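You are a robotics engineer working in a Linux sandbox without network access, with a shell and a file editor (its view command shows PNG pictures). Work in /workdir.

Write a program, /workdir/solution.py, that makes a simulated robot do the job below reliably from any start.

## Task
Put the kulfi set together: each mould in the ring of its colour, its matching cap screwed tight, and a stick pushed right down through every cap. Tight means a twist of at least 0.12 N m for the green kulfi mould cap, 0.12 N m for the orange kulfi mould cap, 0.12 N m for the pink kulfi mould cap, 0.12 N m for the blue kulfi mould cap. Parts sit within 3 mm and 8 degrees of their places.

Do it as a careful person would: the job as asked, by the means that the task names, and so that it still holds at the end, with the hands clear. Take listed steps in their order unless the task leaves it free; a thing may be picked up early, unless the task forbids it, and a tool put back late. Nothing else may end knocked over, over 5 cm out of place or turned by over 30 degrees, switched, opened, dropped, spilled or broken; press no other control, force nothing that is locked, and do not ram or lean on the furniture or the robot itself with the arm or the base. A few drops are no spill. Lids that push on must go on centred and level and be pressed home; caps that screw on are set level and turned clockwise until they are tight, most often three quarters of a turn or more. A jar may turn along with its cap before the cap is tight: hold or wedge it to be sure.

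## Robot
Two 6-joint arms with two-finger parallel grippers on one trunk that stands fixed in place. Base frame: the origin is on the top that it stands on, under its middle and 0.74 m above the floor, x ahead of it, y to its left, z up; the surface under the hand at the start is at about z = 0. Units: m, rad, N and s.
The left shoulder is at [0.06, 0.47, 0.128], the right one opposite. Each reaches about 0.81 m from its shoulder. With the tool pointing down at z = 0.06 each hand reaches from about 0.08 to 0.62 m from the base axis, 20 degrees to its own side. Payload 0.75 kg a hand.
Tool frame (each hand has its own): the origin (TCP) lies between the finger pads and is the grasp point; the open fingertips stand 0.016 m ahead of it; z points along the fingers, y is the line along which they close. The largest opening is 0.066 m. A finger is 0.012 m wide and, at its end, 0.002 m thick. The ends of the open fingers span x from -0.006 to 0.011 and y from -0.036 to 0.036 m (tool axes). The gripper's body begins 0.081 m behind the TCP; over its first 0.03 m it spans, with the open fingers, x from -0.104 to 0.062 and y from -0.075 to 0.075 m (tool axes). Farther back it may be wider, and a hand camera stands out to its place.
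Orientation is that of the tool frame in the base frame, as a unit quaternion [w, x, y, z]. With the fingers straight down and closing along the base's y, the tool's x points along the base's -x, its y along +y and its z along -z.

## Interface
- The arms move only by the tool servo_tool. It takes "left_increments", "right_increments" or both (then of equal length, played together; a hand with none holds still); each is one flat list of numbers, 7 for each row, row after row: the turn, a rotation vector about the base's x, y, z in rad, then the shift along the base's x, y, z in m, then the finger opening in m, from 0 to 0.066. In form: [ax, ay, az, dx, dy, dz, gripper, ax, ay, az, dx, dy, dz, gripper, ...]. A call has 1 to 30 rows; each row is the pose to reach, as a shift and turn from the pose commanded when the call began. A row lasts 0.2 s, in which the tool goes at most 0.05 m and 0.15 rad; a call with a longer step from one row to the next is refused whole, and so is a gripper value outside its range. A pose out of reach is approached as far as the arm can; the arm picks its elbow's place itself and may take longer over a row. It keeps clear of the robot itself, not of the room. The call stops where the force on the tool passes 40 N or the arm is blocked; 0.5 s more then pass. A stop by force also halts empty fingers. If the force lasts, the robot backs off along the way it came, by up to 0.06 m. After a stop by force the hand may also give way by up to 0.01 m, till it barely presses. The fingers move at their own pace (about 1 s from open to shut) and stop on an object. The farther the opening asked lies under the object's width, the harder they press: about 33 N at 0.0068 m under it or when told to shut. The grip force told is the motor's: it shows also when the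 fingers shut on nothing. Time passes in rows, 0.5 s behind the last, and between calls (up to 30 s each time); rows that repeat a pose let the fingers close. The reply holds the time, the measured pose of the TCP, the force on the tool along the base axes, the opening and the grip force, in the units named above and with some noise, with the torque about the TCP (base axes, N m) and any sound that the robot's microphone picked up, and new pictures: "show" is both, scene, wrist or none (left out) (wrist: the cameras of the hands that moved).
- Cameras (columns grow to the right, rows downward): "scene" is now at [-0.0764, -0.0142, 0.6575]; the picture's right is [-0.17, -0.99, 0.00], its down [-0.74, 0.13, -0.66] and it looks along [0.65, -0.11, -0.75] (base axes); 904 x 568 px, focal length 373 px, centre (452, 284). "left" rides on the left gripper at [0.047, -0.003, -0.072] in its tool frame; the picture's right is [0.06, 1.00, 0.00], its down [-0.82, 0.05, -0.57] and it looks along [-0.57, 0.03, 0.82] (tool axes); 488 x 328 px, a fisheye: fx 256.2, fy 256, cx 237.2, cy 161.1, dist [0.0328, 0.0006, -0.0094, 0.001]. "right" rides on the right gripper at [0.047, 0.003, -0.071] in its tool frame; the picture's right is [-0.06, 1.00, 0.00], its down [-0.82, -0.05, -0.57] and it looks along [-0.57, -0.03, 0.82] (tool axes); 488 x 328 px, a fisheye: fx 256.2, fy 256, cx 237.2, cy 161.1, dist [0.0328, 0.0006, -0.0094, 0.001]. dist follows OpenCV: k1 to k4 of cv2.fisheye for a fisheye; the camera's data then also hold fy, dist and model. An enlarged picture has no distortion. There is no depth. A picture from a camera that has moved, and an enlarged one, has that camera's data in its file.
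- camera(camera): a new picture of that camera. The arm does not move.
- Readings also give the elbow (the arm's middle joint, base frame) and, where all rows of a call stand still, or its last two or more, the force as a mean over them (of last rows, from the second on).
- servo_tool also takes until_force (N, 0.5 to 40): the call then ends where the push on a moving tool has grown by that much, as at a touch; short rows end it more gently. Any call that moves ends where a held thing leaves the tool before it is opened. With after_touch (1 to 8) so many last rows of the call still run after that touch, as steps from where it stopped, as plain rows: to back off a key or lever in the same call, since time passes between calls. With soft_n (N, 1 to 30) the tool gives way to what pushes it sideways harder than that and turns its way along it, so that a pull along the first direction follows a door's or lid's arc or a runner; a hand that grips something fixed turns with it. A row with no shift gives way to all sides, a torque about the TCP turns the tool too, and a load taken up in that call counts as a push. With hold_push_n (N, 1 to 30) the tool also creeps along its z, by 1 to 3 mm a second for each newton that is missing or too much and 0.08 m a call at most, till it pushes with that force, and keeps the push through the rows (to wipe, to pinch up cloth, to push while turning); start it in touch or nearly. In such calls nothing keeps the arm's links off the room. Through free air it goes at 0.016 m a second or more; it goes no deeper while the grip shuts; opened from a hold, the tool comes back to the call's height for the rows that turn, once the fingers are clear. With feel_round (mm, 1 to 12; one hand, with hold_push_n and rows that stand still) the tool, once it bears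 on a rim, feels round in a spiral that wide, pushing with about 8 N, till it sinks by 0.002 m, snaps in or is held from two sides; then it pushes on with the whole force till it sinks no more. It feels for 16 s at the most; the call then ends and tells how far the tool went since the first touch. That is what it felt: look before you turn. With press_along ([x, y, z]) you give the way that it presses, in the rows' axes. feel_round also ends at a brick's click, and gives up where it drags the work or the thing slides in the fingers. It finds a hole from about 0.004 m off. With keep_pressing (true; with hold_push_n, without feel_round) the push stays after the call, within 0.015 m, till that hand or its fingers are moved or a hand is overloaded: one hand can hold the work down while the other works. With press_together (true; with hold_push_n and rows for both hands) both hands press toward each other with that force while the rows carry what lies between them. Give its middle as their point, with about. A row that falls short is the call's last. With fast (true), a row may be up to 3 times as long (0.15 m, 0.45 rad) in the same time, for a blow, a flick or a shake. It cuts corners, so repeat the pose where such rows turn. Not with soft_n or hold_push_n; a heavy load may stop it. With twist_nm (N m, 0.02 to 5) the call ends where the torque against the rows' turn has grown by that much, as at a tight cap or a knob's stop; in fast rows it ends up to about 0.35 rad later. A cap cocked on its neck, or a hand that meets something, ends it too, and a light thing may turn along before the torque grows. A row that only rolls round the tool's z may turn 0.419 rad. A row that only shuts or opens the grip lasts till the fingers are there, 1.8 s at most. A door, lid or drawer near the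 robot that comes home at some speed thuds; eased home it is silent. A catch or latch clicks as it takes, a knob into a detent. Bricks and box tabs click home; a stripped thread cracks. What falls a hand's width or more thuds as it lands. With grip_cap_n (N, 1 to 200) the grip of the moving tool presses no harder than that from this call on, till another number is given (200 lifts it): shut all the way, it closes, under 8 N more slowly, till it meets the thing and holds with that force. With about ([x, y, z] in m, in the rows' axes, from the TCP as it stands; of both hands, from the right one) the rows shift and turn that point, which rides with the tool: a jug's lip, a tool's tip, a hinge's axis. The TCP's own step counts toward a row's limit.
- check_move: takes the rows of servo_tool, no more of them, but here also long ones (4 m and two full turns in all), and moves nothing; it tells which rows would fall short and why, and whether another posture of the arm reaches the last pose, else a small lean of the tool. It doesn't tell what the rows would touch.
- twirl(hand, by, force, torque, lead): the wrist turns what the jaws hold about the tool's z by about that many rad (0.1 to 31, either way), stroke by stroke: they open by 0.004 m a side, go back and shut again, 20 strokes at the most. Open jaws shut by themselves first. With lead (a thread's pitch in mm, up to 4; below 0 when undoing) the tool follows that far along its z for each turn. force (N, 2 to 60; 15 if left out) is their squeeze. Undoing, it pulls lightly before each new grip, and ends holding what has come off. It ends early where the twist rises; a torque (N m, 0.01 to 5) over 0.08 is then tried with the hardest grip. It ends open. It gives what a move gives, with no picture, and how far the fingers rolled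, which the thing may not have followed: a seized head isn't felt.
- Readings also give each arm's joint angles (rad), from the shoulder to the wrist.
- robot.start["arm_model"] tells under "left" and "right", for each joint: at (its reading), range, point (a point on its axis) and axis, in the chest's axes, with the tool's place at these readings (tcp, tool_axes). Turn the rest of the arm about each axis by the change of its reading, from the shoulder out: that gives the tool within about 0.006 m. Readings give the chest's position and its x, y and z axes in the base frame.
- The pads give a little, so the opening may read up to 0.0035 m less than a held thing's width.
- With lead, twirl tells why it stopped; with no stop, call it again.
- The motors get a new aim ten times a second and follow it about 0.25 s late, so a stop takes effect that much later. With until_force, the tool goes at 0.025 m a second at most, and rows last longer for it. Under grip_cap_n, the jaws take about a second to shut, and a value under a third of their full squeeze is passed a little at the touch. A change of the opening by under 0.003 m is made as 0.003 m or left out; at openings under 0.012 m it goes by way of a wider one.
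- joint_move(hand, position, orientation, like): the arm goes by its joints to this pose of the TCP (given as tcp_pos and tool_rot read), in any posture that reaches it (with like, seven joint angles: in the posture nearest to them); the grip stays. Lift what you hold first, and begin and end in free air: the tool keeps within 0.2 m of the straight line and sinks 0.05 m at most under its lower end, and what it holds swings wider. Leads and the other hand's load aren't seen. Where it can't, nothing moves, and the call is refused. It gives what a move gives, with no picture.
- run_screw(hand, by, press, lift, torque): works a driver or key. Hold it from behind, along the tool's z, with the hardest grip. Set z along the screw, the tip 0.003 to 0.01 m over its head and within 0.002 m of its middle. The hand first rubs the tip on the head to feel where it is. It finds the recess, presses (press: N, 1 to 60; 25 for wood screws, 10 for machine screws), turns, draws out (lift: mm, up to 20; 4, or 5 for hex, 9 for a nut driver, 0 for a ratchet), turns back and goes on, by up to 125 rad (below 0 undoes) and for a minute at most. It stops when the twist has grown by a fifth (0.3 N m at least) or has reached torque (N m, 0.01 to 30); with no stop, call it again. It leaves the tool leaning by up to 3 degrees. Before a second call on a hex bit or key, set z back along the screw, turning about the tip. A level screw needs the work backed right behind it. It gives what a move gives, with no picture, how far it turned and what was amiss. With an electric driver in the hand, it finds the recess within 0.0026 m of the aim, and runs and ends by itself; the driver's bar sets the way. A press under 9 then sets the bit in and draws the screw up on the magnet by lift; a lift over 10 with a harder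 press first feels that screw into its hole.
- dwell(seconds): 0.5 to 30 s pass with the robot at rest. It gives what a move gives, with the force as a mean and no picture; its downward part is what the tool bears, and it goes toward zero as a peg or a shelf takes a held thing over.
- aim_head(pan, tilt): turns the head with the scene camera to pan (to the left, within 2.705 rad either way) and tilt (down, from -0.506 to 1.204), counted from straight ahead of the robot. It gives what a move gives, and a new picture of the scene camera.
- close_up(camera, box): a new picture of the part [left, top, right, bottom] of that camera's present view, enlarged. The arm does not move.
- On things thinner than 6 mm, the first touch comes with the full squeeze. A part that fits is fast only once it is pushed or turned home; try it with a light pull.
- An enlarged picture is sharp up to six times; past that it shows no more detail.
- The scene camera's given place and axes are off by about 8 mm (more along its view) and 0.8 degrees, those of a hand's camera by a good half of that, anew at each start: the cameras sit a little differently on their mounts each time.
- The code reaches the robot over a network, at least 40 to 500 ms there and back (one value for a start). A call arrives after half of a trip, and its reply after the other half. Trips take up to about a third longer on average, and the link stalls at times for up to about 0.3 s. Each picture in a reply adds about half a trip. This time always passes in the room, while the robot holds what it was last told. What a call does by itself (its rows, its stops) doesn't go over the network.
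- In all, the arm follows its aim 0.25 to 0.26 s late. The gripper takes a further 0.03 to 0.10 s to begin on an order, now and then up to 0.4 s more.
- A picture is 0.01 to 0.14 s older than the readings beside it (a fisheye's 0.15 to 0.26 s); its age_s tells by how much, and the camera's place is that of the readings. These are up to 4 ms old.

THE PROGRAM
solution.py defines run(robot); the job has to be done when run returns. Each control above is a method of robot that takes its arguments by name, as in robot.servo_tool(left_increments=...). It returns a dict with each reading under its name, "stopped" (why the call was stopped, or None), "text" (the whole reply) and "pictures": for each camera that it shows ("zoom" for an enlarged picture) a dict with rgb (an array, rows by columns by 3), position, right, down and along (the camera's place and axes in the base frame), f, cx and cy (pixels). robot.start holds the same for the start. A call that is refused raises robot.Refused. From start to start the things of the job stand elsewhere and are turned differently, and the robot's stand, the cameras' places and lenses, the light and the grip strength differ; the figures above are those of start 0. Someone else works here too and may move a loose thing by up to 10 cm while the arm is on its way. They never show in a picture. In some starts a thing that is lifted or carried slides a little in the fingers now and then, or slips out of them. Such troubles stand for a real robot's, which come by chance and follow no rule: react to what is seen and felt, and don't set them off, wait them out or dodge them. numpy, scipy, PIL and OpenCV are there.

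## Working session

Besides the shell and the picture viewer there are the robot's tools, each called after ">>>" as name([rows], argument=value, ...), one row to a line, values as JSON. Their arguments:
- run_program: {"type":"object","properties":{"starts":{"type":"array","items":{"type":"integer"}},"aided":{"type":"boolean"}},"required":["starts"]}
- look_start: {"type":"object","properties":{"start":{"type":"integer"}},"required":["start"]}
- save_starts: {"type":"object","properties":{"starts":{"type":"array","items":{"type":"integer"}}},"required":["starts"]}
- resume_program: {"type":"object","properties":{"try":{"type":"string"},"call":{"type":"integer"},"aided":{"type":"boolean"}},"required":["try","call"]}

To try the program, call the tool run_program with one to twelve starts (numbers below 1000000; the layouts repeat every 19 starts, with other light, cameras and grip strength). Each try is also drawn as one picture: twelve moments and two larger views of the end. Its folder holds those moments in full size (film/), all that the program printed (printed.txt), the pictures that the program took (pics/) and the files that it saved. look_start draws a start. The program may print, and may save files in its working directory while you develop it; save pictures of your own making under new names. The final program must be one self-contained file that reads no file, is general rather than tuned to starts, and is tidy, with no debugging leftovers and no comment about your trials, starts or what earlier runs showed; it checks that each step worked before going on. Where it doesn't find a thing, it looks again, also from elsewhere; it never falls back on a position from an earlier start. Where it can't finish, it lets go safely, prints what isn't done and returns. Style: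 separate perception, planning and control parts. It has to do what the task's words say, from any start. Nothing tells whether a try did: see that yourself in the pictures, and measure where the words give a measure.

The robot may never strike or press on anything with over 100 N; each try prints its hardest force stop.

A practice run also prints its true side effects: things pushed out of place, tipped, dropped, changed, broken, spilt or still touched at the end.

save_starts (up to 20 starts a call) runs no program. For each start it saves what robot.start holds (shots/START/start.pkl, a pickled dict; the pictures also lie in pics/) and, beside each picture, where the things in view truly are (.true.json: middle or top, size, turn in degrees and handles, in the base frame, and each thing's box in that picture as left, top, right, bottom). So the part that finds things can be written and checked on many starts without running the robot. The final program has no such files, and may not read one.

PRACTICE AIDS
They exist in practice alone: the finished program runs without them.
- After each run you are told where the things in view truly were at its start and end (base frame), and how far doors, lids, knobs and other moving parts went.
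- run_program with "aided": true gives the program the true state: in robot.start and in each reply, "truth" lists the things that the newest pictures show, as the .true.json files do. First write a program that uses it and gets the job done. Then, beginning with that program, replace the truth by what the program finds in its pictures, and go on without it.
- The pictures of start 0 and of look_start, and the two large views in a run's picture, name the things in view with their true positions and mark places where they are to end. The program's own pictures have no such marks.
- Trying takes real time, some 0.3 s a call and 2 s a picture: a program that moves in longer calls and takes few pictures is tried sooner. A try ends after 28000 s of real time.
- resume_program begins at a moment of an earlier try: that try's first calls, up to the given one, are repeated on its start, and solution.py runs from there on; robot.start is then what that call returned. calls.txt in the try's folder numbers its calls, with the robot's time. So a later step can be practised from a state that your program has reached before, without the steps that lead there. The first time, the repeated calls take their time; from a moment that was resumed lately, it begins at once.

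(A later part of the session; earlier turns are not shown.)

```bash
cd /workdir; ls -la . src dev runs; wc -l src/*.py; head -60 runs/014_start12/printed.txt
```

```text
.:
total 104
drwxr-xr-x 10 agent agent  4096 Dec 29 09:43 .
drwxr-xr-x 22 root  root   4096 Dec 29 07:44 ..
drwxr-xr-x  2 agent agent  4096 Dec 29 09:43 __pycache__
drwxr-xr-x  2 agent agent  4096 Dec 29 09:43 dev
-rwxr-xr-x  1 agent agent   158 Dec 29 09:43 mk.sh
-rw-r--r--  1 agent agent   623 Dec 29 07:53 mont.py
drwxr-xr-x  2 agent agent  4096 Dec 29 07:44 pics
drwxr-xr-x 19 agent agent  4096 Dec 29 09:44 runs
drwxr-xr-x 21 agent agent  4096 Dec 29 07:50 shots
-rw-r--r--  1 agent agent 50314 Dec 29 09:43 solution.py
drwxr-xr-x  2 agent agent  4096 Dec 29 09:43 src
drwxr-xr-x  3 agent agent  4096 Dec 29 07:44 start0
drwxr-xr-x  2 agent agent  4096 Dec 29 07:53 v

dev:
total 944
drwxr-xr-x  2 agent agent   4096 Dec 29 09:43 .
drwxr-xr-x 10 agent agent   4096 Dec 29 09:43 ..
-rw-r--r--  1 agent agent    774 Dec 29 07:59 a1.py
-rw-r--r--  1 agent agent    905 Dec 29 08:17 a2.py
-rw-r--r--  1 agent agent   1797 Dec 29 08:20 a3.py
-rw-r--r--  1 agent agent   2816 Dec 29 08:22 a4.py
-rw-r--r--  1 agent agent   1296 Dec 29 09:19 b1.py
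-rw-r--r--  1 agent agent   1472 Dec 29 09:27 c1.py
-rw-r--r--  1 agent agent   2418 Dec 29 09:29 c2.py
-rw-r--r--  1 agent agent    309 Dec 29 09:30 c3.py
-rw-r--r--  1 agent agent   2876 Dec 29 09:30 c4.py
-rw-r--r--  1 agent agent   1386 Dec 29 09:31 c5.py
-rw-r--r--  1 agent agent   1575 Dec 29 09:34 c6.py
-rw-r--r--  1 agent agent   1943 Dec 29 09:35 c7.py
-rw-r--r--  1 agent agent 844786 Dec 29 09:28 cal.pkl
-rw-r--r--  1 agent agent   1690 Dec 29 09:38 d1.py
-rw-r--r--  1 agent agent   1005 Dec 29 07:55 e1.py
-rw-r--r--  1 agent agent   1730 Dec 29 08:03 e2.py
-rw-r--r--  1 agent agent   1345 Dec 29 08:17 e3.py
-rw-r--r--  1 agent agent   1930 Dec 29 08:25 e4.py
-rw-r--r--  1 agent agent   1487 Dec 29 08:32 e5.py
-rw-r--r--  1 agent agent   1391 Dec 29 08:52 e6.py
-rw-r--r--  1 agent agent   1652 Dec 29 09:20 e7.py
-rw-r--r--  1 agent agent   2263 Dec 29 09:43 e8.py
-rw-r--r--  1 agent agent   1426 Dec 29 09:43 hook.py
-rw-r--r--  1 agent agent   1158 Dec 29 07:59 kin.py
-rw-r--r--  1 agent agent   2208 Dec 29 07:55 lib0.py
-rw-r--r--  1 agent agent   3841 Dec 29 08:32 lib1.py
-rw-r--r--  1 agent agent   1814 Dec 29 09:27 util.py
-rw-r--r--  1 agent agent   2903 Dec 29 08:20 vis0.py

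runs:
total 76
drwxr-xr-x 19 agent agent 4096 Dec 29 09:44 .
drwxr-xr-x 10 agent agent 4096 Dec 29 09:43 ..
drwxr-xr-x  3 agent agent 4096 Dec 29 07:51 002_start1
drwxr-xr-x  4 agent agent 4096 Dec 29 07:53 003_start5
drwxr-xr-x  4 agent agent 4096 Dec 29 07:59 004_start5
drwxr-xr-x  4 agent agent 4096 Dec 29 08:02 005_start5
drwxr-xr-x  4 agent agent 4096 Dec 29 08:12 006_start5
drwxr-xr-x  4 agent agent 4096 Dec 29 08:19 007_start5
drwxr-xr-x  4 agent agent 4096 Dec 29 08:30 008_start5
drwxr-xr-x  4 agent agent 4096 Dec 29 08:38 009_start5
drwxr-xr-x  4 agent agent 4096 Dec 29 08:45 010_start5
drwxr-xr-x  4 agent agent 4096 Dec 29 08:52 011_start5
drwxr-xr-x  4 agent agent 4096 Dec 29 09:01 012_start5
drwxr-xr-x  4 agent agent 4096 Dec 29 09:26 013_start0
drwxr-xr-x  4 agent agent 4096 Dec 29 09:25 013_start12
drwxr-xr-x  4 agent agent 4096 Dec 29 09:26 013_start15
drwxr-xr-x  4 agent agent 4096 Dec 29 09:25 013_start3
drwxr-xr-x  4 agent agent 4096 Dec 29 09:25 013_start8
drwxr-xr-x  4 agent agent 4096 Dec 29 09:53 014_start12

src:
total 72
drwxr-xr-x  2 agent agent  4096 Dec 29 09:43 .
drwxr-xr-x 10 agent agent  4096 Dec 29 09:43 ..
-rw-r--r--  1 agent agent  4195 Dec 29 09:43 10_geometry.py
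-rw-r--r--  1 agent agent 10865 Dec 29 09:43 20_view.py
-rw-r--r--  1 agent agent  8467 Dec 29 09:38 30_find.py
-rw-r--r--  1 agent agent  2083 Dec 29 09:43 35_calibrate.py
-rw-r--r--  1 agent agent  8731 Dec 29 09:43 40_kinematics.py
-rw-r--r--  1 agent agent  1006 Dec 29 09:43 50_plans.py
-rw-r--r--  1 agent agent  8181 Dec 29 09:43 60_control.py
-rw-r--r--  1 agent agent  3097 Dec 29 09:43 70_job.py
  128 src/10_geometry.py
  219 src/20_view.py
  159 src/30_find.py
   41 src/35_calibrate.py
  197 src/40_kinematics.py
   18 src/50_plans.py
  174 src/60_control.py
   71 src/70_job.py
 1007 total
#44 prepared 236.59194588661194
#44 stand [ 0.2493 -0.0025  0.0715] [  0.   -0.1 -90.1] {'name': 'kulfi stand', 'centre': [0.25, 0.0, 0.034], 'size': [0.35, 0.11, 0.068], 'yaw': -90.0, 'tilt': 0, 'foot_top_z': [0.0, 0.068]} scene [ 1.3 -7.9  1. ] [-0.7  0.2  0.2]
#44 green mould ([0.8, -4.4, -1.5], 'tilt', 0.3, 180)
#44 green cap ([0.5, 0.8, -2.2], 'tilt', 0.0, 0)
#44 orange mould ([1.5, -1.2, -1.2], 'tilt', 0.2, 180)
#44 orange cap ([0.1, -5.4, -1.4], 'tilt', 0.1, 0)
#44 pink mould ([1.5, -0.9, -0.7], 'tilt', 0.2, 180)
#44 pink cap ([0.4, -4.6, -1.5], 'tilt', 0.0, 0)
#44 blue mould ([0.5, -4.3, -1.9], 'tilt', 0.3, 180)
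#44 blue cap ([1.3, -0.4, -1.8], 'tilt', 0.0, 0)
#44 stick ([2.0, -2.2, -0.5], 'tilt', 1.2, 2)
#44 stick ([2.1, -3.9, -0.5], 'tilt', 0.3, 2)
#44 stick ([1.3, -1.9, -0.5], 'tilt', 1.9, 2)
#44 stick ([1.3, -3.9, -0.5], 'tilt', 0.5, 2)
#44 left [ 0.2  0.7 -0.7 -0.4  0.6  0.5] [ 5.1 -0.2 -1.3  2.9 -2.5  0.8] lead [ -1.8  -4.3 -11.7   4.2   3.4  -7.3]
#44 right [ 1.   0.5 -0.7 -2.9  0.7  1. ] [-1.5  4.2 -6.3  5.8 -2.8  1.2] lead [ -5.8 -11.7  -1.8   1.6  -5.   -7.1]
0.25 every row is in reach
0.3 every row is in reach
0.36 every row is in reach
0.42 every row is in reach
1.6 [(1.7, 'every row is in reach'), (1.85, 'every row is in reach'), (2.0, 'every row is in reach'), (2.12, 'every row is in reach')]
2.2 [(1.7, 'every row is in reach'), (1.85, 'every row is in reach'), (2.0, 'every row is in reach'), (2.12, 'every row is in reach')]
2.6 [(1.7, 'every row is in reach'), (1.85, 'every row is in reach'), (2.0, 'every row is in reach'), (2.12, 'every row is in reach')]
2.9 [(1.7, 'every row is in reach'), (1.85, 'every row is in reach'), (2.0, 'every row is in reach'), (2.12, 'every row is in reach')]
#45 green 0.4 travel [-3.3, 0.4, -0.1, 2.0, 4.8, -3.8] lead [ -7.8  -6.9 -14.8   0.9  -3.1  -8.3]
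#46 line [-1.5, 0.7, 1.0, 3.8, 5.7, -5.2] lead [-5.9 -4.4 -3.7 -2.4  3.5 -3. ]
#47  settle [0.5, 0.0, 0.3, -2.7, -3.3, 0.5]
#48  settle [-0.3, 1.1, 1.0, 4.4, 0.5, 4.5]
#49  settle [-0.7, 0.2, -0.2, -0.1, 2.5, 5.5]
#50  trim [-0.2  0.4 -0.3]
#51  trim [-0.2  0.5 -0.6]
#52  trim [-0.4  1.1 -0.7]
#53  trim [ 0.  -0.1 -1. ]
#54  sink [ 0.4 -0.   6.9]
#55  dwell [0.3 0.3 7.2]
#56  roll [ 0.5 -0.3  1.2] [0.04 0.   0.08]
#57  roll [-0.4  0.6  1.1] [-0.01  0.08  0.12]
#58  roll [ 0.2 -0.7  1.2] [-0.02 -0.09  0.09]
#59  stand seen off [0.7 0.  0. ] [-0.   0.5 -0.1] 0.54
#61 orange 0.472 travel [-1.1, 0.2, 0.6, -0.8, -5.5, -5.5] lead [ -8.4  -8.1 -17.8   1.2   0.6   6.5]
#62 line [0.8, 0.8, 1.5, -2.0, -2.7, 8.1] lead [-6.9 -7.7  0.1  2.9 -6.1 -0.3]
#63  settle [-0.2, 0.5, 2.5, -4.0, 1.8, 8.7]
#64  settle [0.6, 0.0, 2.9, -3.7, -1.3, -2.7]
#65  settle [0.9, 0.6, 0.2, -4.9, -6.1, -3.1]
#66  trim [ 0.1 -0.1 -0.2]
#66  trim [ 0.1 -0.1 -0.2]
#66  trim [ 0.1 -0.1 -0.2]
#66  trim [ 0.1 -0.1 -0.2]
#67  sink [-0.5  0.1  8.8]
#68  dwell [-0.7  0.1  9.1]
#69  roll [-1.  -0.4  2.3] [ 0.01 -0.06  0.03]
#70  roll [-0.8 -0.6  2.2] [-0.07 -0.06  0.04]
#71  roll [-2.2  1.3  2.3] [0.07 0.   0.04]
#72  stand seen off [ 0.  -0.4 -0.6] [-0.1  1.1 -0.2] 0.74
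#76 blue 0.396 travel [-0.3, -1.6, 0.4, -5.4, -1.1, 2.3] lead [  3.3  -6.  -17.8  -0.1  -1.4  -6.3]
#77 line [0.4, -1.0, -0.1, -6.6, 3.0, -9.9] lead [ 1.6 -1.  -4.8 -0.7  2.2  2. ]
#78  settle [-0.2, -0.5, 1.1, 4.0, 1.6, -0.9]
#79  settle [0.0, 0.4, 2.7, 3.1, -0.1, -0.4]
#80  settle [1.0, 0.3, 0.7, 7.0, -5.6, -0.7]
#81  trim [-1.3 -0.7 -0.8]
```

```bash
cd /workdir; cat src/10_geometry.py src/20_view.py
```

```text
import itertools
import math

import cv2
import numpy as np
from scipy.optimize import least_squares
from scipy.spatial.transform import Rotation

# ======================================================================================
# Geometry and the measures of the set (metres, radians, newtons)
# ======================================================================================

X, Y, UP = np.eye(3)
LEVEL = X + Y
COLOURS = ("green", "orange", "pink", "blue")
HUES = {"green": 112, "orange": 25, "pink": 333, "blue": 218, "wood": 36}


def turn(vector):
    return Rotation.from_rotvec(vector).as_matrix()


def turn_vector(matrix):
    return Rotation.from_matrix(matrix).as_rotvec()


def unit(v):
    return v / (np.linalg.norm(v, axis=-1, keepdims=True) + 1e-12)


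def length(v):
    return float(np.linalg.norm(v))


def angle(a, b):
    return math.acos(np.clip(unit(a) @ unit(b), -1, 1))


def swing(a, b):
    """The shortest turn that takes direction a to direction b."""
    normal = np.cross(unit(a), unit(b))
    if length(normal) < 1e-6:
        normal = np.cross(a, Y if abs(unit(a)[1]) < 0.9 else X)
    return turn(unit(normal) * angle(a, b))


class Pose:
    """A place p and an orientation R."""

    def __init__(self, p=(0, 0, 0), R=np.eye(3)):
        self.p, self.R = np.array(p, float), np.array(R, float)

    def __matmul__(self, other):
        if isinstance(other, Pose):
            return Pose(self.p + self.R @ other.p, self.R @ other.R)
        return np.asarray(other) @ self.R.T + self.p

    def __add__(self, shift):
        return Pose(self.p + shift, self.R)

    @property
    def axis(self):
        return self.R[:, 2]

    def inverse(self):
        return Pose(-self.R.T @ self.p, self.R.T)

    def nudged(self, step):
        """Shifted by step[:3] and turned about its own origin by step[3:]."""
        return Pose(self.p + step[:3], turn(step[3:]) @ self.R)

    def step_to(self, other):
        return np.r_[other.p - self.p, turn_vector(other.R @ self.R.T)]


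def yawed(yaw, pitch=0.0, roll=0.0):
    """A turn about z, then about the new y, then about the new z."""
    (a, b), (c, d), (e, f) = ((math.cos(t), math.sin(t)) for t in (yaw, pitch, roll))
    return np.array([[a * c * e - b * f, -a * c * f - b * e, a * d],
                     [b * c * e + a * f, a * e - b * c * f, b * d],
                     [-d * e, d * f, c]])


def along(point, axis):
    """The pose at a point whose z lies along the axis and whose y is level."""
    return Pose(point, yawed(math.atan2(axis[1], axis[0]), angle(axis, UP)))


# A solid of revolution is a list of cone pieces (radius, height, radius, height) along its z.
# A mould's origin is in its mouth and z points to its tip; a cap's is in its open side and z
# points to its boss; a stick's is at its lower end.
MOULD_TOP = [(0.0219, 0, 0.0219, 0.0103), (0.0213, 0.0103, 0.0213, 0.0412), (0.0235, 0.0412, 0.0235, 0.044)]
MOULD = MOULD_TOP + [(0.0189, 0.044, 0.0098, 0.102)]
CAP = [(0.0257, 0, 0.0257, 0.0135), (0.0257, 0.0135, 0.025, 0.0142), (0.0071, 0.0142, 0.0071, 0.0205)]
STICK = [(0.003, 0, 0.003, 0.145)]
SOLIDS = {"mould": MOULD, "cap": CAP, "stick": STICK}
RING, RING_HOLE = [(0.0325, 0, 0.0325, 0)], [(0.0247, 0, 0.0247, 0)]
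STAND_TOP, RING_PITCH, STICK_TOP = 0.068, 0.08, 0.151
LEAFLET_WIDTH, LEAFLET_HEIGHT, LEAFLET_FOOT = 0.42, 0.265, 0.0965
TABLE = np.array([[-0.1, -0.66], [0.75, 0.62]])


def ring_offset(colour):
    return X * RING_PITCH * (COLOURS.index(colour) - 1.5)


def on_table(points):
    return np.all((points[..., :2] > TABLE[0]) & (points[..., :2] < TABLE[1]), axis=-1)


class Setback(Exception):
    """A step did not go as planned; the message says what was seen or felt."""


class Thing:
    """A mould, a cap or a stick."""

    def __init__(self, kind, colour, pose):
        self.kind, self.colour, self.pose, self.solid = kind, colour, pose, SOLIDS[kind]

    def __str__(self):
        return self.kind if self.kind == "stick" else f"{self.colour} {self.kind}"

    @property
    def upward(self):
        """The direction that has to point up in the finished set."""
        return -self.pose.axis if self.kind == "mould" else self.pose.axis


# ======================================================================================
# Perception: cameras, outlines and model fits
# ======================================================================================


def squared_up(axes):
    u, _, vt = np.linalg.svd(np.array(axes).T)
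    return u @ vt


def stated_pose(picture):
    return Pose(picture["position"], squared_up([picture["right"], picture["down"], picture["along"]]))


class View:
    """A white-balanced picture together with the model of the camera that took it."""

    def __init__(self, picture, pose, cast=1.0):
        self.pose = pose
        self.rgb = cv2.GaussianBlur((picture["rgb"] / 255.0 / cast).astype(np.float32), (0, 0), 0.7)
        self.hsv = cv2.cvtColor(self.rgb, cv2.COLOR_RGB2HSV)
        self.size = np.array(self.rgb.shape[1::-1])
        self.focal = np.array([picture["f"], picture.get("fy", picture["f"])])
        self.centre = np.array([picture["cx"], picture["cy"]]) - 0.5
        self.fisheye = np.array(picture["dist"]) if picture.get("model") == "fisheye" else None
        self._edges = {}

    def _bend(self, t):
        return t * (1 + sum(k * t ** (2 * i + 2) for i, k in enumerate(self.fisheye)))

    def project(self, points):
        c = self.pose.inverse() @ points
        if self.fisheye is None:
            flat = c[..., :2] / np.maximum(c[..., 2:], 1e-3)
        else:
            off_axis = np.arctan2(np.linalg.norm(c[..., :2], axis=-1, keepdims=True), c[..., 2:])
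            flat = unit(c[..., :2]) * self._bend(np.minimum(off_axis, 1.5))
        return flat * self.focal + self.centre

    def rays(self, pixels):
        flat = (np.asarray(pixels, float) - self.centre) / self.focal
        if self.fisheye is None:
            rays = np.concatenate([flat, np.ones_like(flat[..., :1])], -1)
        else:
            t = radius = np.linalg.norm(flat, axis=-1, keepdims=True)
            for _ in range(6):
                t = t - (self._bend(t) - radius)
            rays = np.concatenate([unit(flat) * np.sin(t), np.cos(t)], -1)
        return unit(rays) @ self.pose.R.T

    def on_level(self, pixels, z):
        """Where the rays through these pixels meet the level z (far away if they don't)."""
        rays = self.rays(pixels)
        return self.pose.p + rays * (z - self.pose.p[2]) / np.minimum(rays[..., 2:], -1e-3)

    def shows(self, points, margin=0):
        pixels = self.project(points)
        return np.all((pixels >= margin) & (pixels <= self.size - 1 - margin), axis=-1)

    def box_around(self, points):
        """The part of the picture to enlarge so as to see these points."""
        pixels = np.clip(self.project(points), 0, self.size)
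        shape = self.size if self.fisheye is None else np.full(2, self.size[1])
        size = shape * np.clip(((np.ptp(pixels, axis=0) + 12) / shape).max(), 0.2, 1)
        corner = np.clip((pixels.min(0) + pixels.max(0) - size) / 2, 0, self.size - size)
        return [int(v) for v in (*corner, *(corner + size))]

    def mask(self, colour):
        hue, saturation, value = np.moveaxis(self.hsv, -1, 0)
        off = np.abs((hue - HUES[colour] + 180) % 360 - 180)
        spread, least, most = {"green": (35, 0.25, 1), "orange": (16, 0.56, 1), "pink": (20, 0.27, 1),
                               "blue": (20, 0.33, 1), "wood": (9, 0.24, 0.6)}[colour]
        chosen = (off < spread) & (saturation > least) & (saturation <= most) & (saturation * value > 0.07)
        return cv2.morphologyEx(chosen.astype(np.uint8), cv2.MORPH_OPEN, np.ones((2, 2), np.uint8))

    def edges(self, colour):
        """Rays through the borders of a colour's patches, and the outward normals there."""
        if colour not in self._edges:
            self._edges[colour] = self._find_edges(colour)
        return self._edges[colour]

    def _find_edges(self, colour):
        pixels, normals = [np.zeros((0, 2))], [np.zeros((0, 2))]
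        for contour in cv2.findContours(self.mask(colour), cv2.RETR_LIST, cv2.CHAIN_APPROX_NONE)[0]:
            line = contour[:, 0].astype(float)
            if len(line) >= 16:
                tangent = unit(np.roll(line, -3, 0) - np.roll(line, 3, 0))
                pixels.append(line)
                normals.append(tangent[:, ::-1] * [-1, 1])
        pixels, normals = np.concatenate(pixels), np.concatenate(normals)
        inside = np.all((pixels > 3) & (pixels < self.size - 4), axis=1)
        pixels, normals = pixels[inside][:30000], normals[inside][:30000]
        if len(pixels):
            pixels = self._sharpen(colour, pixels, normals)
        rays = self.rays(pixels)
        return rays, unit(self.rays(pixels + normals) - rays)

    def _sharpen(self, colour, pixels, normals):
        """Move edge pixels to where the colour's strength falls fastest."""
        pure = cv2.cvtColor(np.float32([[[HUES[colour], 1, 1]]]), cv2.COLOR_HSV2RGB)[0, 0]
        strength = self.rgb @ (pure - pure.mean())
        steps = np.arange(-3, 4.5, 0.5)
        probes = (pixels[:, None] + normals[:, None] * steps[:, None]).astype(np.float32)
        profile = cv2.remap(strength, probes[..., 0], probes[..., 1], cv2.INTER_LINEAR)
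        fall = np.maximum(-np.diff(profile, axis=1), 0)
        weight = np.maximum(fall - 0.5 * fall.max(1, keepdims=True), 0) + 1e-9
        return pixels + normals * (weight @ (steps[1:] - 0.25) / weight.sum(1))[:, None]

    def silhouette(self, solid, pose):
        picture = np.zeros(self.size[::-1], np.uint8)
        for piece in solid:
            pixels = np.clip(self.project(pose @ rim_points([piece])), -2000, 3000)
            cv2.fillConvexPoly(picture, cv2.convexHull(np.int32(pixels * 8)), 1, shift=3)
        return picture


def rim_points(solid, count=24):
    a = np.linspace(0, 2 * math.pi, count, endpoint=False)
    circle = np.stack([np.cos(a), np.sin(a), 0 * a], -1)
    return np.concatenate([circle * r + UP * h for r, h in np.reshape(solid, (-1, 2))])


def outline_gap(eye, rays, solid, pose):
    """How far rays pass outside a solid's outline, with the outline's normal and point there."""
    axis, index = pose.axis, np.arange(len(rays))
    cos = rays @ axis
    upward = unit(axis - cos[:, None] * rays + 1e-9)
    sideways = np.cross(rays, upward)
    sideways *= np.where(sideways @ (eye - pose.p) < 0, -1, 1)[:, None]
    u, v, sin, cos = (a[:, None] for a in (sideways @ (eye - pose.p), upward @ (eye - pose.p), upward @ axis, cos))
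    gaps, normals, points = [], [], []
    for r0, h0, r1, h1 in solid:
        bearing = np.zeros(len(rays))
        for span in math.pi / 2 / 6.0 ** np.arange(4):
            tried = bearing[:, None] + span * np.linspace(-1, 1, 13)
            nu, nv = np.cos(tried), np.sin(tried)
            width = np.hypot(nu, cos * nv)
            gap = u * nu + v * nv - np.maximum(h0 * sin * nv + r0 * width, h1 * sin * nv + r1 * width)
            bearing = tried[index, gap.argmax(1)]
        normal = sideways * np.cos(bearing)[:, None] + upward * np.sin(bearing)[:, None]
        radial, tangent = unit(normal - np.outer(normal @ axis, axis)), np.cross(rays, normal)
        first, edge = pose.p + h0 * axis + r0 * radial, (h1 - h0) * axis + (r1 - r0) * radial
        share = ((eye - first) * tangent).sum(1) / ((edge * tangent).sum(1) + 1e-12)
        gaps.append(gap.max(1))
        normals.append(normal)
        points.append(first + np.clip(share, 0, 1)[:, None] * edge)
    nearest = np.argmin(gaps, 0)
    return tuple(np.array(a)[nearest, index] for a in (gaps, normals, points))


class Part:
    """A solid of one colour within a rigid model; a hole has the colour outside it."""

    def __init__(self, colour, solid, place=Pose(), hole=False):
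        self.colour, self.solid, self.place, self.sign = colour, solid, place, -1 if hole else 1

    def misfit(self, view, rays, outward, pose):
        gap, normal, point = outline_gap(view.pose.p, rays, self.solid, pose @ self.place)
        facing = self.sign * (normal * outward).sum(1) > 0.6
        return np.where(facing, gap, 1.0), normal, point


class Fit:
    """Fits a rigid model of coloured parts to the colour edges in one or more views.

    `loose` gives the spread of the guess in shift and turn (base axes); `gate` how far from
    the guessed outline an edge may lie. `support` is the matched length of outline.
    """

    def __init__(self, views, parts, guess, loose, gate):
        self.pose, self.support, self.information = guess, 0.0, np.zeros((6, 6))
        sets = [s for view in views for part in parts for s in self._nearby(view, part, gate)]
        if not sets:
            return
        fine = max(0.0003, min(pixel for *_, pixel, _ in sets))
        prior = 1 / np.square(loose)
        for scale in np.r_[np.geomspace(max(gate, fine), fine, 9), fine, fine, fine]:
            information, pull, self.support = np.zeros((6, 6)), np.zeros(6), 0.0
            for view, part, rays, outward, pixel, stride in sets:
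                gap, normal, point = part.misfit(view, rays, outward, self.pose)
                width = 2 * max(scale, pixel)
                weight = np.maximum(1 - (gap / width) ** 2, 0) ** 2
                self.support += (np.abs(gap) < width / 2).sum() * pixel * stride
                slope = np.c_[normal, np.cross(point - self.pose.p, normal)]
                weighted = slope.T * weight * min(1.0, pixel * stride / 0.002) / (width / 4) ** 2
                information += weighted @ slope
                pull += weighted @ gap
            step = np.linalg.solve(information + np.diag(prior), pull + prior * self.pose.step_to(guess))
            self.pose, self.information = self.pose.nudged(step), information

    def _nearby(self, view, part, gate):
        rays, outward = view.edges(part.colour)
        rims = self.pose @ part.place @ rim_points(part.solid, 4)
        middle = rims.mean(0)
        miss = np.linalg.norm(np.cross(rays, middle - view.pose.p), axis=1)
        near = np.flatnonzero(miss < np.linalg.norm(rims - middle, axis=1).max() + 2 * gate)
        stride = 1 + len(near) // 400
        near = near[::stride]
        if len(near) > 5:
            yield view, part, rays[near], outward[near], length(middle - view.pose.p) / view.focal[0], stride


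def spread(shift, height, tilt, spin=1e-3):
    return np.array([shift, shift, height, tilt, tilt, spin])


def stand_parts(holes=COLOURS):
    parts = [Part(c, RING, Pose(ring_offset(c))) for c in COLOURS]
    return parts + [Part(c, RING_HOLE, Pose(ring_offset(c)), hole=True) for c in holes]


def colour_cast(picture):
    """The tint that a camera gives to the grey of the table and the white of the stand."""
    pixels = picture["rgb"][::3, ::3].reshape(-1, 3) + 1.0
    level = pixels.mean(1)
    pixels = pixels[(level > 0.6 * np.median(level)) & (pixels.max(1) < 245)]
    return np.median(pixels / pixels.mean(1, keepdims=True), 0)
```

```bash
cd /workdir; cat src/30_find.py src/35_calibrate.py src/40_kinematics.py
```

```text
# ======================================================================================
# Perception: finding the things
# ======================================================================================


def sample(view, image, points):
    """The picture's values at these points of the room (nan outside it)."""
    u, v = np.moveaxis(np.clip(np.rint(view.project(points)), 0, view.size - 1).astype(int), -1, 0)
    return np.where(view.shows(points), image[v, u], np.nan)


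def patches(view, mask, level, least, most):
    """The connected patches over the table whose area (m^2, at that level) is in range."""
    count, labels, stats, middles = cv2.connectedComponentsWithStats(mask)
    for i in range(1, count):
        point = view.on_level(middles[i], level)
        area = stats[i, cv2.CC_STAT_AREA] * (length(point - view.pose.p) / view.focal[0]) ** 2
        if least < area < most and on_table(point):
            yield middles[i], labels == i


def find_stand(view):
    """The middle of the stand's top, with x along its rings, or None."""
    masks = {c: view.mask(c) for c in COLOURS}
    spots = [(c, view.on_level(middle, STAND_TOP)) for c in COLOURS
             for middle, _ in patches(view, masks[c], STAND_TOP, 4e-4, 8e-3)]
    paint, margin = rim_points([(0.0286, 0, 0.0286, 0)], 12), rim_points([(0.039, 0, 0.039, 0)], 12)
    ranked = []
    for (c0, p0), (c1, p1) in itertools.combinations(spots, 2):
        pitch = ring_offset(c1)[0] - ring_offset(c0)[0]
        if c0 != c1 and abs(length(p1 - p0) - pitch) < 0.02:
            R = yawed(math.atan2(p1[1] - p0[1], p1[0] - p0[0]))
            guess = Pose((p0 + p1 - R @ (ring_offset(c0) + ring_offset(c1))) / 2, R)
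            score = sum(np.nansum(sample(view, masks[c], guess @ (paint + ring_offset(c))))
                        - np.nansum(sample(view, masks[c], guess @ (margin + ring_offset(c)))) for c in COLOURS)
            ranked.append((score, guess))
    ranked.sort(key=lambda entry: -entry[0])
    fits = [Fit([view], stand_parts(), guess, spread(0.02, 0.004, 0.01, 0.1), 0.015) for _, guess in ranked[:3]]
    best = max(fits, key=lambda fit: fit.support, default=None)
    return best.pose if best and best.support > 0.3 else None


def resting_poses(kind):
    """The ways in which a thing can rest, as poses with its bulk over the origin."""
    if kind == "cap":
        return [Pose()]
    lying = [Pose(UP * 0.023, yawed(a, math.pi / 2 + 0.1)) @ Pose(-UP * 0.043) for a in np.arange(12) * math.pi / 6]
    return [Pose()] + lying


def likeness(view, silhouette, patch, colour):
    """How well a silhouette covers a patch; what other things hide counts for little."""
    hidden = view.hsv[..., 2] < 0.45 * np.median(view.hsv[::8, ::8, 2])
    hidden |= (view.hsv[..., 1] > 0.3) & (view.mask(colour) == 0)
    missing = (silhouette > 0) & ~patch
    shared = np.count_nonzero(patch & (silhouette > 0))
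    return shared / (patch.sum() + missing.sum() - 0.6 * (missing & hidden).sum())


def find_loose(view, colour, known):
    """The mould and the cap of a colour that lie on the table, by kind.

    `known` lists (solid, pose) of what else has this colour.
    """
    mask = view.mask(colour)
    for solid, pose in known:
        mask = mask & (1 - cv2.dilate(view.silhouette(solid, pose), np.ones((5, 5), np.uint8)))
    found = {}
    for middle, patch in patches(view, mask, 0.02, 6e-4, 8e-3):
        readings = []
        for kind in ("mould", "cap"):
            guesses = []
            for rest in resting_poses(kind):
                bulk = rest @ (UP * {"mould": 0.043, "cap": 0.008}[kind])
                guess = rest + (view.on_level(middle, bulk[2]) - bulk)
                guesses.append((likeness(view, view.silhouette(SOLIDS[kind], guess), patch, colour), guess))
            for _, guess in guesses[:1] + sorted(guesses[1:], key=lambda entry: -entry[0])[:2]:
                lying = abs(guess.axis[2]) < 0.5
                loose = spread(0.015, 0.001, 0.05, 0.3) if lying else spread(0.015, 0.001, 0.003)
                pose = Fit([view], [Part(colour, SOLIDS[kind])], guess, loose, 0.012).pose
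                score = likeness(view, view.silhouette(SOLIDS[kind], pose), patch, colour)
                readings.append((score - 0.06 * lying, kind, pose))
        score, kind, pose = max(readings, key=lambda entry: entry[0])
        if score > max(0.62, found.get(kind, (0,))[0]):
            found[kind] = score, Thing(kind, colour, pose)
    return {kind: thing for kind, (_, thing) in found.items()}


def find_block(view):
    """A point in the brown block that holds the sticks, or None."""
    hue, saturation, _ = np.moveaxis(view.hsv, -1, 0)
    brown = ((np.abs(hue - 22) < 9) & (saturation > 0.33) & (saturation < 0.66)).astype(np.uint8)
    brown = cv2.morphologyEx(brown, cv2.MORPH_OPEN, np.ones((3, 3), np.uint8))
    brown = cv2.morphologyEx(brown, cv2.MORPH_CLOSE, np.ones((7, 7), np.uint8))
    largest = max(patches(view, brown, 0.025, 0.003, 0.02), key=lambda entry: entry[1].sum(), default=None)
    return largest and view.on_level(largest[0], 0.025)


def find_standing_sticks(view, around):
    """The sticks that stand upright near a point."""
    wood = cv2.dilate(view.mask("wood"), np.ones((3, 3), np.uint8))
    steps = np.arange(-0.1, 0.1, 0.002)
    feet = np.stack(np.meshgrid(around[0] + steps, around[1] + steps, [0.0], indexing="ij"), -1).reshape(-1, 1, 3)

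    def share(heights):
        return np.nan_to_num(sample(view, wood, feet + np.outer(heights, UP))).mean(1)

    score = share(np.linspace(0.04, 0.147, 24)) + 0.5 * share(np.linspace(0.135, 0.149, 6))
    score -= 0.7 * share(np.linspace(0.155, 0.17, 6)) + 0.2 * share(np.linspace(0.015, 0.03, 6))
    sticks = []
    while score.max() > 0.95 and len(sticks) < len(COLOURS):
        foot = feet[score.argmax(), 0]
        guess = Pose(foot + UP * (STICK_TOP - 0.145))
        fit = Fit([view], [Part("wood", STICK)], guess, spread(0.005, 0.0005, 0.02), 0.004)
        sticks.append(Thing("stick", "wood", fit.pose))
        sight = unit((foot - view.pose.p) * [1, 1, 0])
        score[np.abs(np.cross(sight, feet[:, 0] - foot)[:, 2]) < 0.012] = 0
    return sticks


def find_leaflet(view, stand):
    """The middle of the leaflet's footprint, with x pointing away from its reader."""
    light = cv2.blur(view.rgb.min(2), (3, 3))
    corners = stand @ (np.array(list(itertools.product((-0.18, 0.18), (-0.06, 0.06), (-STAND_TOP, 0)))))
    cv2.fillConvexPoly(light, cv2.convexHull(np.int32(view.project(corners))), float("nan"))
    slope = np.array([LEAFLET_FOOT, 0, LEAFLET_HEIGHT])
    foot = np.outer(np.linspace(-0.48, 0.48, 20) * LEAFLET_WIDTH, Y) - X * LEAFLET_FOOT
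    side = np.outer(np.linspace(0.03, 0.8, 10), slope) - X * LEAFLET_FOOT
    inner, outer = ([foot + slope * 0.03 * s] + [side + Y * k * (LEAFLET_WIDTH / 2 - 0.008 * s) for k in (-1, 1)]
                    for s in (1, -1))
    grid = np.stack(np.meshgrid(np.arange(0.3, 0.8, 0.008), np.arange(-0.4, 0.4, 0.008), [0.0]), -1).reshape(-1, 1, 3)
    best = (-np.inf, None)
    for yaw in np.radians(np.arange(-30, 31, 3)):
        inside, outside = (sample(view, light, grid + np.concatenate(p) @ yawed(yaw).T) for p in (inner, outer))
        score = np.nansum(np.clip((inside - outside) / (inside + outside + 1e-6), -0.2, 0.2), axis=1)
        if score.max() > best[0]:
            best = score.max(), Pose(grid[score.argmax(), 0], yawed(yaw))
    return best[1] if best[0] > 2.5 else None


def find_fingertips(views):
    """Pixels of the outer corners of the two open fingertips, from views of one hand's camera.

    The fingers are what stays dark while the background changes.
    """
    value = cv2.resize(np.max([v.hsv[..., 2] for v in views], 0), None, fx=4, fy=4, interpolation=cv2.INTER_CUBIC)
    height, width = value.shape
    corners = []
    for side, left in ((-1, 0), (1, width // 2)):
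        half = value[:, left:left + width // 2]
        dark, light = np.percentile(half[height // 6:2 * height // 3], [12, 50])
        _, labels, stats, _ = cv2.connectedComponentsWithStats((half < dark + 0.4 * (light - dark)).astype(np.uint8))
        rows, columns = np.nonzero(labels == 1 + stats[1:, cv2.CC_STAT_AREA].argmax())
        forward = -side * 0.5 * columns - 0.87 * rows
        tip = forward > forward.max() - 2
        corners.append((np.array([columns[tip].mean() + left, rows[tip].mean()]) + 0.5) / 4 - 0.5)
    return np.array(corners)


class Sighting:
    """The stand as one camera saw it; `joints` are the readings of that camera's arm."""

    def __init__(self, camera, view, fit, joints=None):
        self.camera, self.joints, self.stand = camera, joints, view.pose.inverse() @ fit.pose
        covariance = np.linalg.inv(fit.information + np.eye(6) * 100) + np.diag(np.repeat([0.0003, 0.002], 3) ** 2)
        self.weight = np.linalg.inv(np.linalg.cholesky(covariance))


def calibrate(sightings, stand, scene_camera, hands):
    """Joint offsets and camera mounts that make all sightings agree on one level stand.

    `hands` gives for each arm its kinematics, its camera's stated mount and the rays (in the
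    camera's axes) to its fingertips. Returns the stand, the correction of the scene camera
    and, for each arm, its joint offsets and its camera's mount.
    """
    def unpack(x):
        arms = {name: (x[9 + 12 * i:15 + 12 * i], mount.nudged(x[15 + 12 * i:21 + 12 * i]))
                for i, (name, (_, mount, _)) in enumerate(hands.items())}
        return stand.nudged(np.r_[x[:2], 0, 0, 0, x[2]]), Pose().nudged(x[3:9]), arms

    def residuals(x):
        level_stand, scene_mount, arms = unpack(x)
        out = [x / usual]
        for seen in sightings:
            if seen.camera == "scene":
                eye = scene_camera @ scene_mount
            else:
                offsets, mount = arms[seen.camera]
                eye = hands[seen.camera][0].pose(seen.joints + offsets) @ mount
            out.append(seen.weight @ level_stand.step_to(eye @ seen.stand))
        for name, (_, _, rays) in hands.items():
            out.append(np.cross(arms[name][1].inverse() @ FINGER_CORNERS, rays).ravel() / 0.0003)
        return np.concatenate(out)

    joint_usual = [0.02, 0.008, 0.008, 0.05, 0.025, 0.04]
    usual = np.r_[0.1, 0.1, 0.3, [0.008] * 3, [0.01] * 3, np.tile(joint_usual + [0.005] * 3 + [0.005] * 3, len(hands))]
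    rough = least_squares(residuals, 0 * usual, x_scale=usual)
    return unpack(least_squares(residuals, rough.x, x_scale=usual, loss="cauchy", f_scale=3).x)


# ======================================================================================
# Planning: the arms and the room
# ======================================================================================

OPEN = 0.066
FINGERTIP = 0.016
FINGER_CORNERS = np.array([[0.0075, -0.0336, FINGERTIP], [0.0075, 0.0336, FINGERTIP]])


class Kinematics:
    """One arm's waist, shoulder, elbow, forearm roll, wrist pitch and wrist roll."""

    UPPER_ARM, CROOK, FOREARM, HAND = math.hypot(0.0595, 0.3), math.atan2(0.0595, 0.3), 0.3, 0.2
    LOW = np.array([-2.9, -1.7, 0.48, -2.8, 0.2, -2.86])
    HIGH = np.array([2.9, 1.17, 2.95, 2.8, 2.08, 2.86])

    def __init__(self, side):
        self.side, self.shoulder = side, np.array([0.06, 0.47 * side, 0.128])

    def links(self, q):
        """The elbow, the wrist and the pose of the tool."""
        elbow = self.shoulder + yawed(q[0], q[1] + self.CROOK)[:, 2] * self.UPPER_ARM
        forearm = yawed(q[0], q[1] + q[2])
        wrist = elbow + forearm[:, 2] * self.FOREARM
        R = forearm @ yawed(*q[3:])
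        return elbow, wrist, Pose(wrist + R[:, 2] * self.HAND, R)

    def pose(self, q):
        return self.links(q)[2]

    def joints(self, pose):
        wrist = pose.p - pose.axis * self.HAND - self.shoulder
        a, b = self.UPPER_ARM, self.FOREARM
        bend = math.acos(np.clip((wrist @ wrist - a * a - b * b) / (2 * a * b), -1, 1))
        waist = math.atan2(wrist[1], wrist[0])
        upper = angle(wrist, UP) - math.atan2(b * math.sin(bend), a + b * math.cos(bend))
        M = yawed(waist, upper + bend).T @ pose.R
        return np.array([waist, upper - self.CROOK, bend + self.CROOK, math.atan2(M[1, 2], M[0, 2]),
                         angle(M[:, 2], UP), math.atan2(M[2, 1], -M[2, 0])])

    def solve(self, pose):
        """The joints for a pose, or None if it isn't comfortably within reach."""
        q = self.joints(pose)
        return q if np.all((q >= self.LOW) & (q <= self.HIGH)) else None

    def distance(self, point):
        return length((point - self.shoulder) * LEVEL)

    def outward(self, point):
        return unit((point - self.shoulder) * LEVEL)

    def facing(self, point, lean=0.0, roll=0.0):
        """The tool at a point, pointing down and leaning away from the shoulder."""
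        heading = self.outward(point)
        return Pose(point, yawed(math.atan2(heading[1], heading[0]), math.pi - lean, roll))

    def leaned(self, pose, pivot):
        """The pose, leaned outward about a point no more than it takes to reach it."""
        sideways = np.cross(self.outward(pivot), UP)
        for lean in np.radians(np.arange(0, 40, 0.5)):
            R = turn(sideways * lean)
            tilted = Pose(pivot + R @ (pose.p - pivot), R @ pose.R)
            q = self.joints(tilted)
            if q[2] >= self.LOW[2] and q[4] <= self.HIGH[4]:
                return tilted
        raise Setback("a place is out of reach")

    def jacobian(self, q, point):
        """How a point that rides with the tool moves with each joint."""
        return np.stack([(self.pose(q + 1e-5 * d) @ point - self.pose(q) @ point) / 1e-5 for d in np.eye(6)], 1)

    def rest(self):
        return self.joints(self.facing(np.array([0.29, 0.43 * self.side, 0.3]), 0.2))


# Bodies are rows of balls: x, y, z and radius.
HAND_BODY = np.array([(x, y, -0.094, 0.02) for x in (-0.016, 0.016) for y in (-0.058, -0.03, 0, 0.03, 0.058)]
                     + [(0.047, 0, -0.082, 0.019), (-0.06, 0, -0.115, 0.025), (-0.092, 0, -0.112, 0.03),
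                        (-0.095, 0, -0.135, 0.03), (0, 0, -0.135, 0.042), (0, 0, -0.19, 0.04)])


def finger_balls(opening):
    return np.array([(0.0025 + sx * (0.004 + 0.13 * s), sy * (opening / 2 + 0.002 + 0.25 * s),
                      FINGERTIP - 0.003 - s, 0.003 + 0.25 * s)
                     for s in (0, 0.008, 0.018, 0.03, 0.045, 0.062) for sx in (-1, 1) for sy in (-1, 1)])


def solid_balls(solid):
    return np.array([(0, 0, h0 + (h1 - h0) * f, r0 + (r1 - r0) * f) for r0, h0, r1, h1 in solid
                     for f in np.linspace(0, 1, 2 + int((h1 - h0) / 0.015))])


def placed(pose, balls):
    return np.c_[pose @ balls[:, :3], balls[:, 3]]


def hand_balls(opening, load=None):
    """The hand in tool axes; `load` is a Thing whose pose is given in those axes."""
    carried = [placed(load.pose, solid_balls(load.solid))] if load else []
    return np.concatenate([HAND_BODY, finger_balls(opening)] + carried)


def arm_balls(kinematics, q, hand):
    elbow, wrist, tool = kinematics.links(q)
    return np.concatenate([placed(tool, hand), np.c_[np.linspace(wrist, elbow, 6)[1:], np.full(5, 0.04)]])


def separation(a, b):
    return (np.linalg.norm(a[:, None, :3] - b[None, :, :3], axis=-1) - a[:, None, 3] - b[None, :, 3]).min()


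class Obstacles:
    """Boxes with rounded upright edges, each as (pose, half sizes, rounding)."""

    def __init__(self, shapes):
        self.p = np.array([pose.p for pose, _, _ in shapes])
        self.R = np.array([pose.R for pose, _, _ in shapes])
        self.half = np.array([half for _, half, _ in shapes])[:, None]
        self.rounding = np.array([rounding for _, _, rounding in shapes])[:, None]

    def clearance(self, balls):
        out = np.abs((balls[None, :, :3] - self.p[:, None]) @ self.R) - self.half
        aside = np.linalg.norm(np.maximum(out[..., :2], 0), axis=-1) - self.rounding
        apart = np.hypot(np.maximum(aside, 0), np.maximum(out[..., 2], 0))
        return (apart + np.minimum(np.maximum(aside, out[..., 2]), 0) - balls[:, 3]).min()


def pillar(pose, radius, bottom, top):
    return pose @ Pose(UP * (bottom + top) / 2), (0, 0, (top - bottom) / 2), radius


class World:
    """What is known of the table: the stand, the leaflet, the stick block and the parts."""

    def __init__(self):
        self.stand = self.leaflet = self.block = None
        self.loose = []
        self.fitted = {}

    def ring(self, colour):
        return self.stand @ ring_offset(colour)

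    def move_stand(self, pose):
        """Note where the stand is now; what is fitted in it has gone along."""
        for thing in self.fitted.values():
            thing.pose = pose @ self.stand.inverse() @ thing.pose
        self.stand = pose

    def obstacles(self, without=(), stand=True, table=False):
        shapes = [pillar(Pose(), 0.055, 0, 0.06), pillar(Pose(-X * 0.01), 0.035, 0, 0.7),
                  (Pose([0.3, 0.75, 0.5]), (1, 0.1, 1), 0)]
        for side in (-1, 1):
            base = Pose([0.06, 0.47 * side, 0])
            shapes += [pillar(base, 0.11, 0, 0.015), pillar(base, 0.075, 0, 0.17)]
        if table:
            shapes.append((Pose(-UP), (2, 2, 1), 0))
        if stand and self.stand:
            shapes += [(self.stand + -UP * STAND_TOP / 2, (0.167, 0.042, STAND_TOP / 2), 0),
                       (self.stand + -UP * (STAND_TOP - 0.003), (0.176, 0.056, 0.003), 0)]
        if self.leaflet:
            slope = np.array([LEAFLET_FOOT, 0, LEAFLET_HEIGHT])
            for way in (0, math.pi):
                face = self.leaflet @ Pose(R=yawed(way)) @ along(slope / 2 - X * LEAFLET_FOOT, slope)
                shapes.append((face, (0.015, LEAFLET_WIDTH / 2 + 0.005, length(slope) / 2), 0))
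        if self.block:
            shapes.append((self.block + UP * 0.018, (0.077, 0.027, 0.018), 0))
        for thing in [*self.loose, *self.fitted.values()]:
            if thing not in without:
                shapes += [pillar(thing.pose, max(r0, r1), h0, h1) for r0, h0, r1, h1 in thing.solid]
        return Obstacles(shapes)


def plan_route(kinematics, obstacles, start, goal, hand):
    """Joint waypoints from start to goal that rise over whatever is in the way."""
    ends = [(kinematics.pose(q).p, obstacles.clearance(arm_balls(kinematics, q, hand))) for q in (start, goal)]

    def slack(q):
        here = kinematics.pose(q).p
        needed = min([0.04] + [clear - 0.004 + 0.25 * length(here - end) for end, clear in ends])
        return obstacles.clearance(arm_balls(kinematics, q, hand)) - needed

    def raised(q, height):
        tool = kinematics.pose(q)
        rise = max(height - (placed(tool, hand)[:, 2] - hand[:, 3]).min(), 0)
        return q - np.eye(6)[1] * min(rise / kinematics.distance(tool.p), 0.7)

    best = (-np.inf, None)
    for height in (0, 0.16, 0.2, 0.25, 0.31, 0.37):
        corners = [start, raised(start, height), raised(goal, height), goal]
        worst = min(slack(q) for a, b in zip(corners, corners[1:])
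                    for q in np.linspace(a, b, 2 + int(np.abs(b - a) @ [20, 20, 12, 8, 8, 5])))
        best = max(best, (worst, corners[1:]), key=lambda entry: entry[0])
        if worst >= 0:
            break
    return best[1]
```

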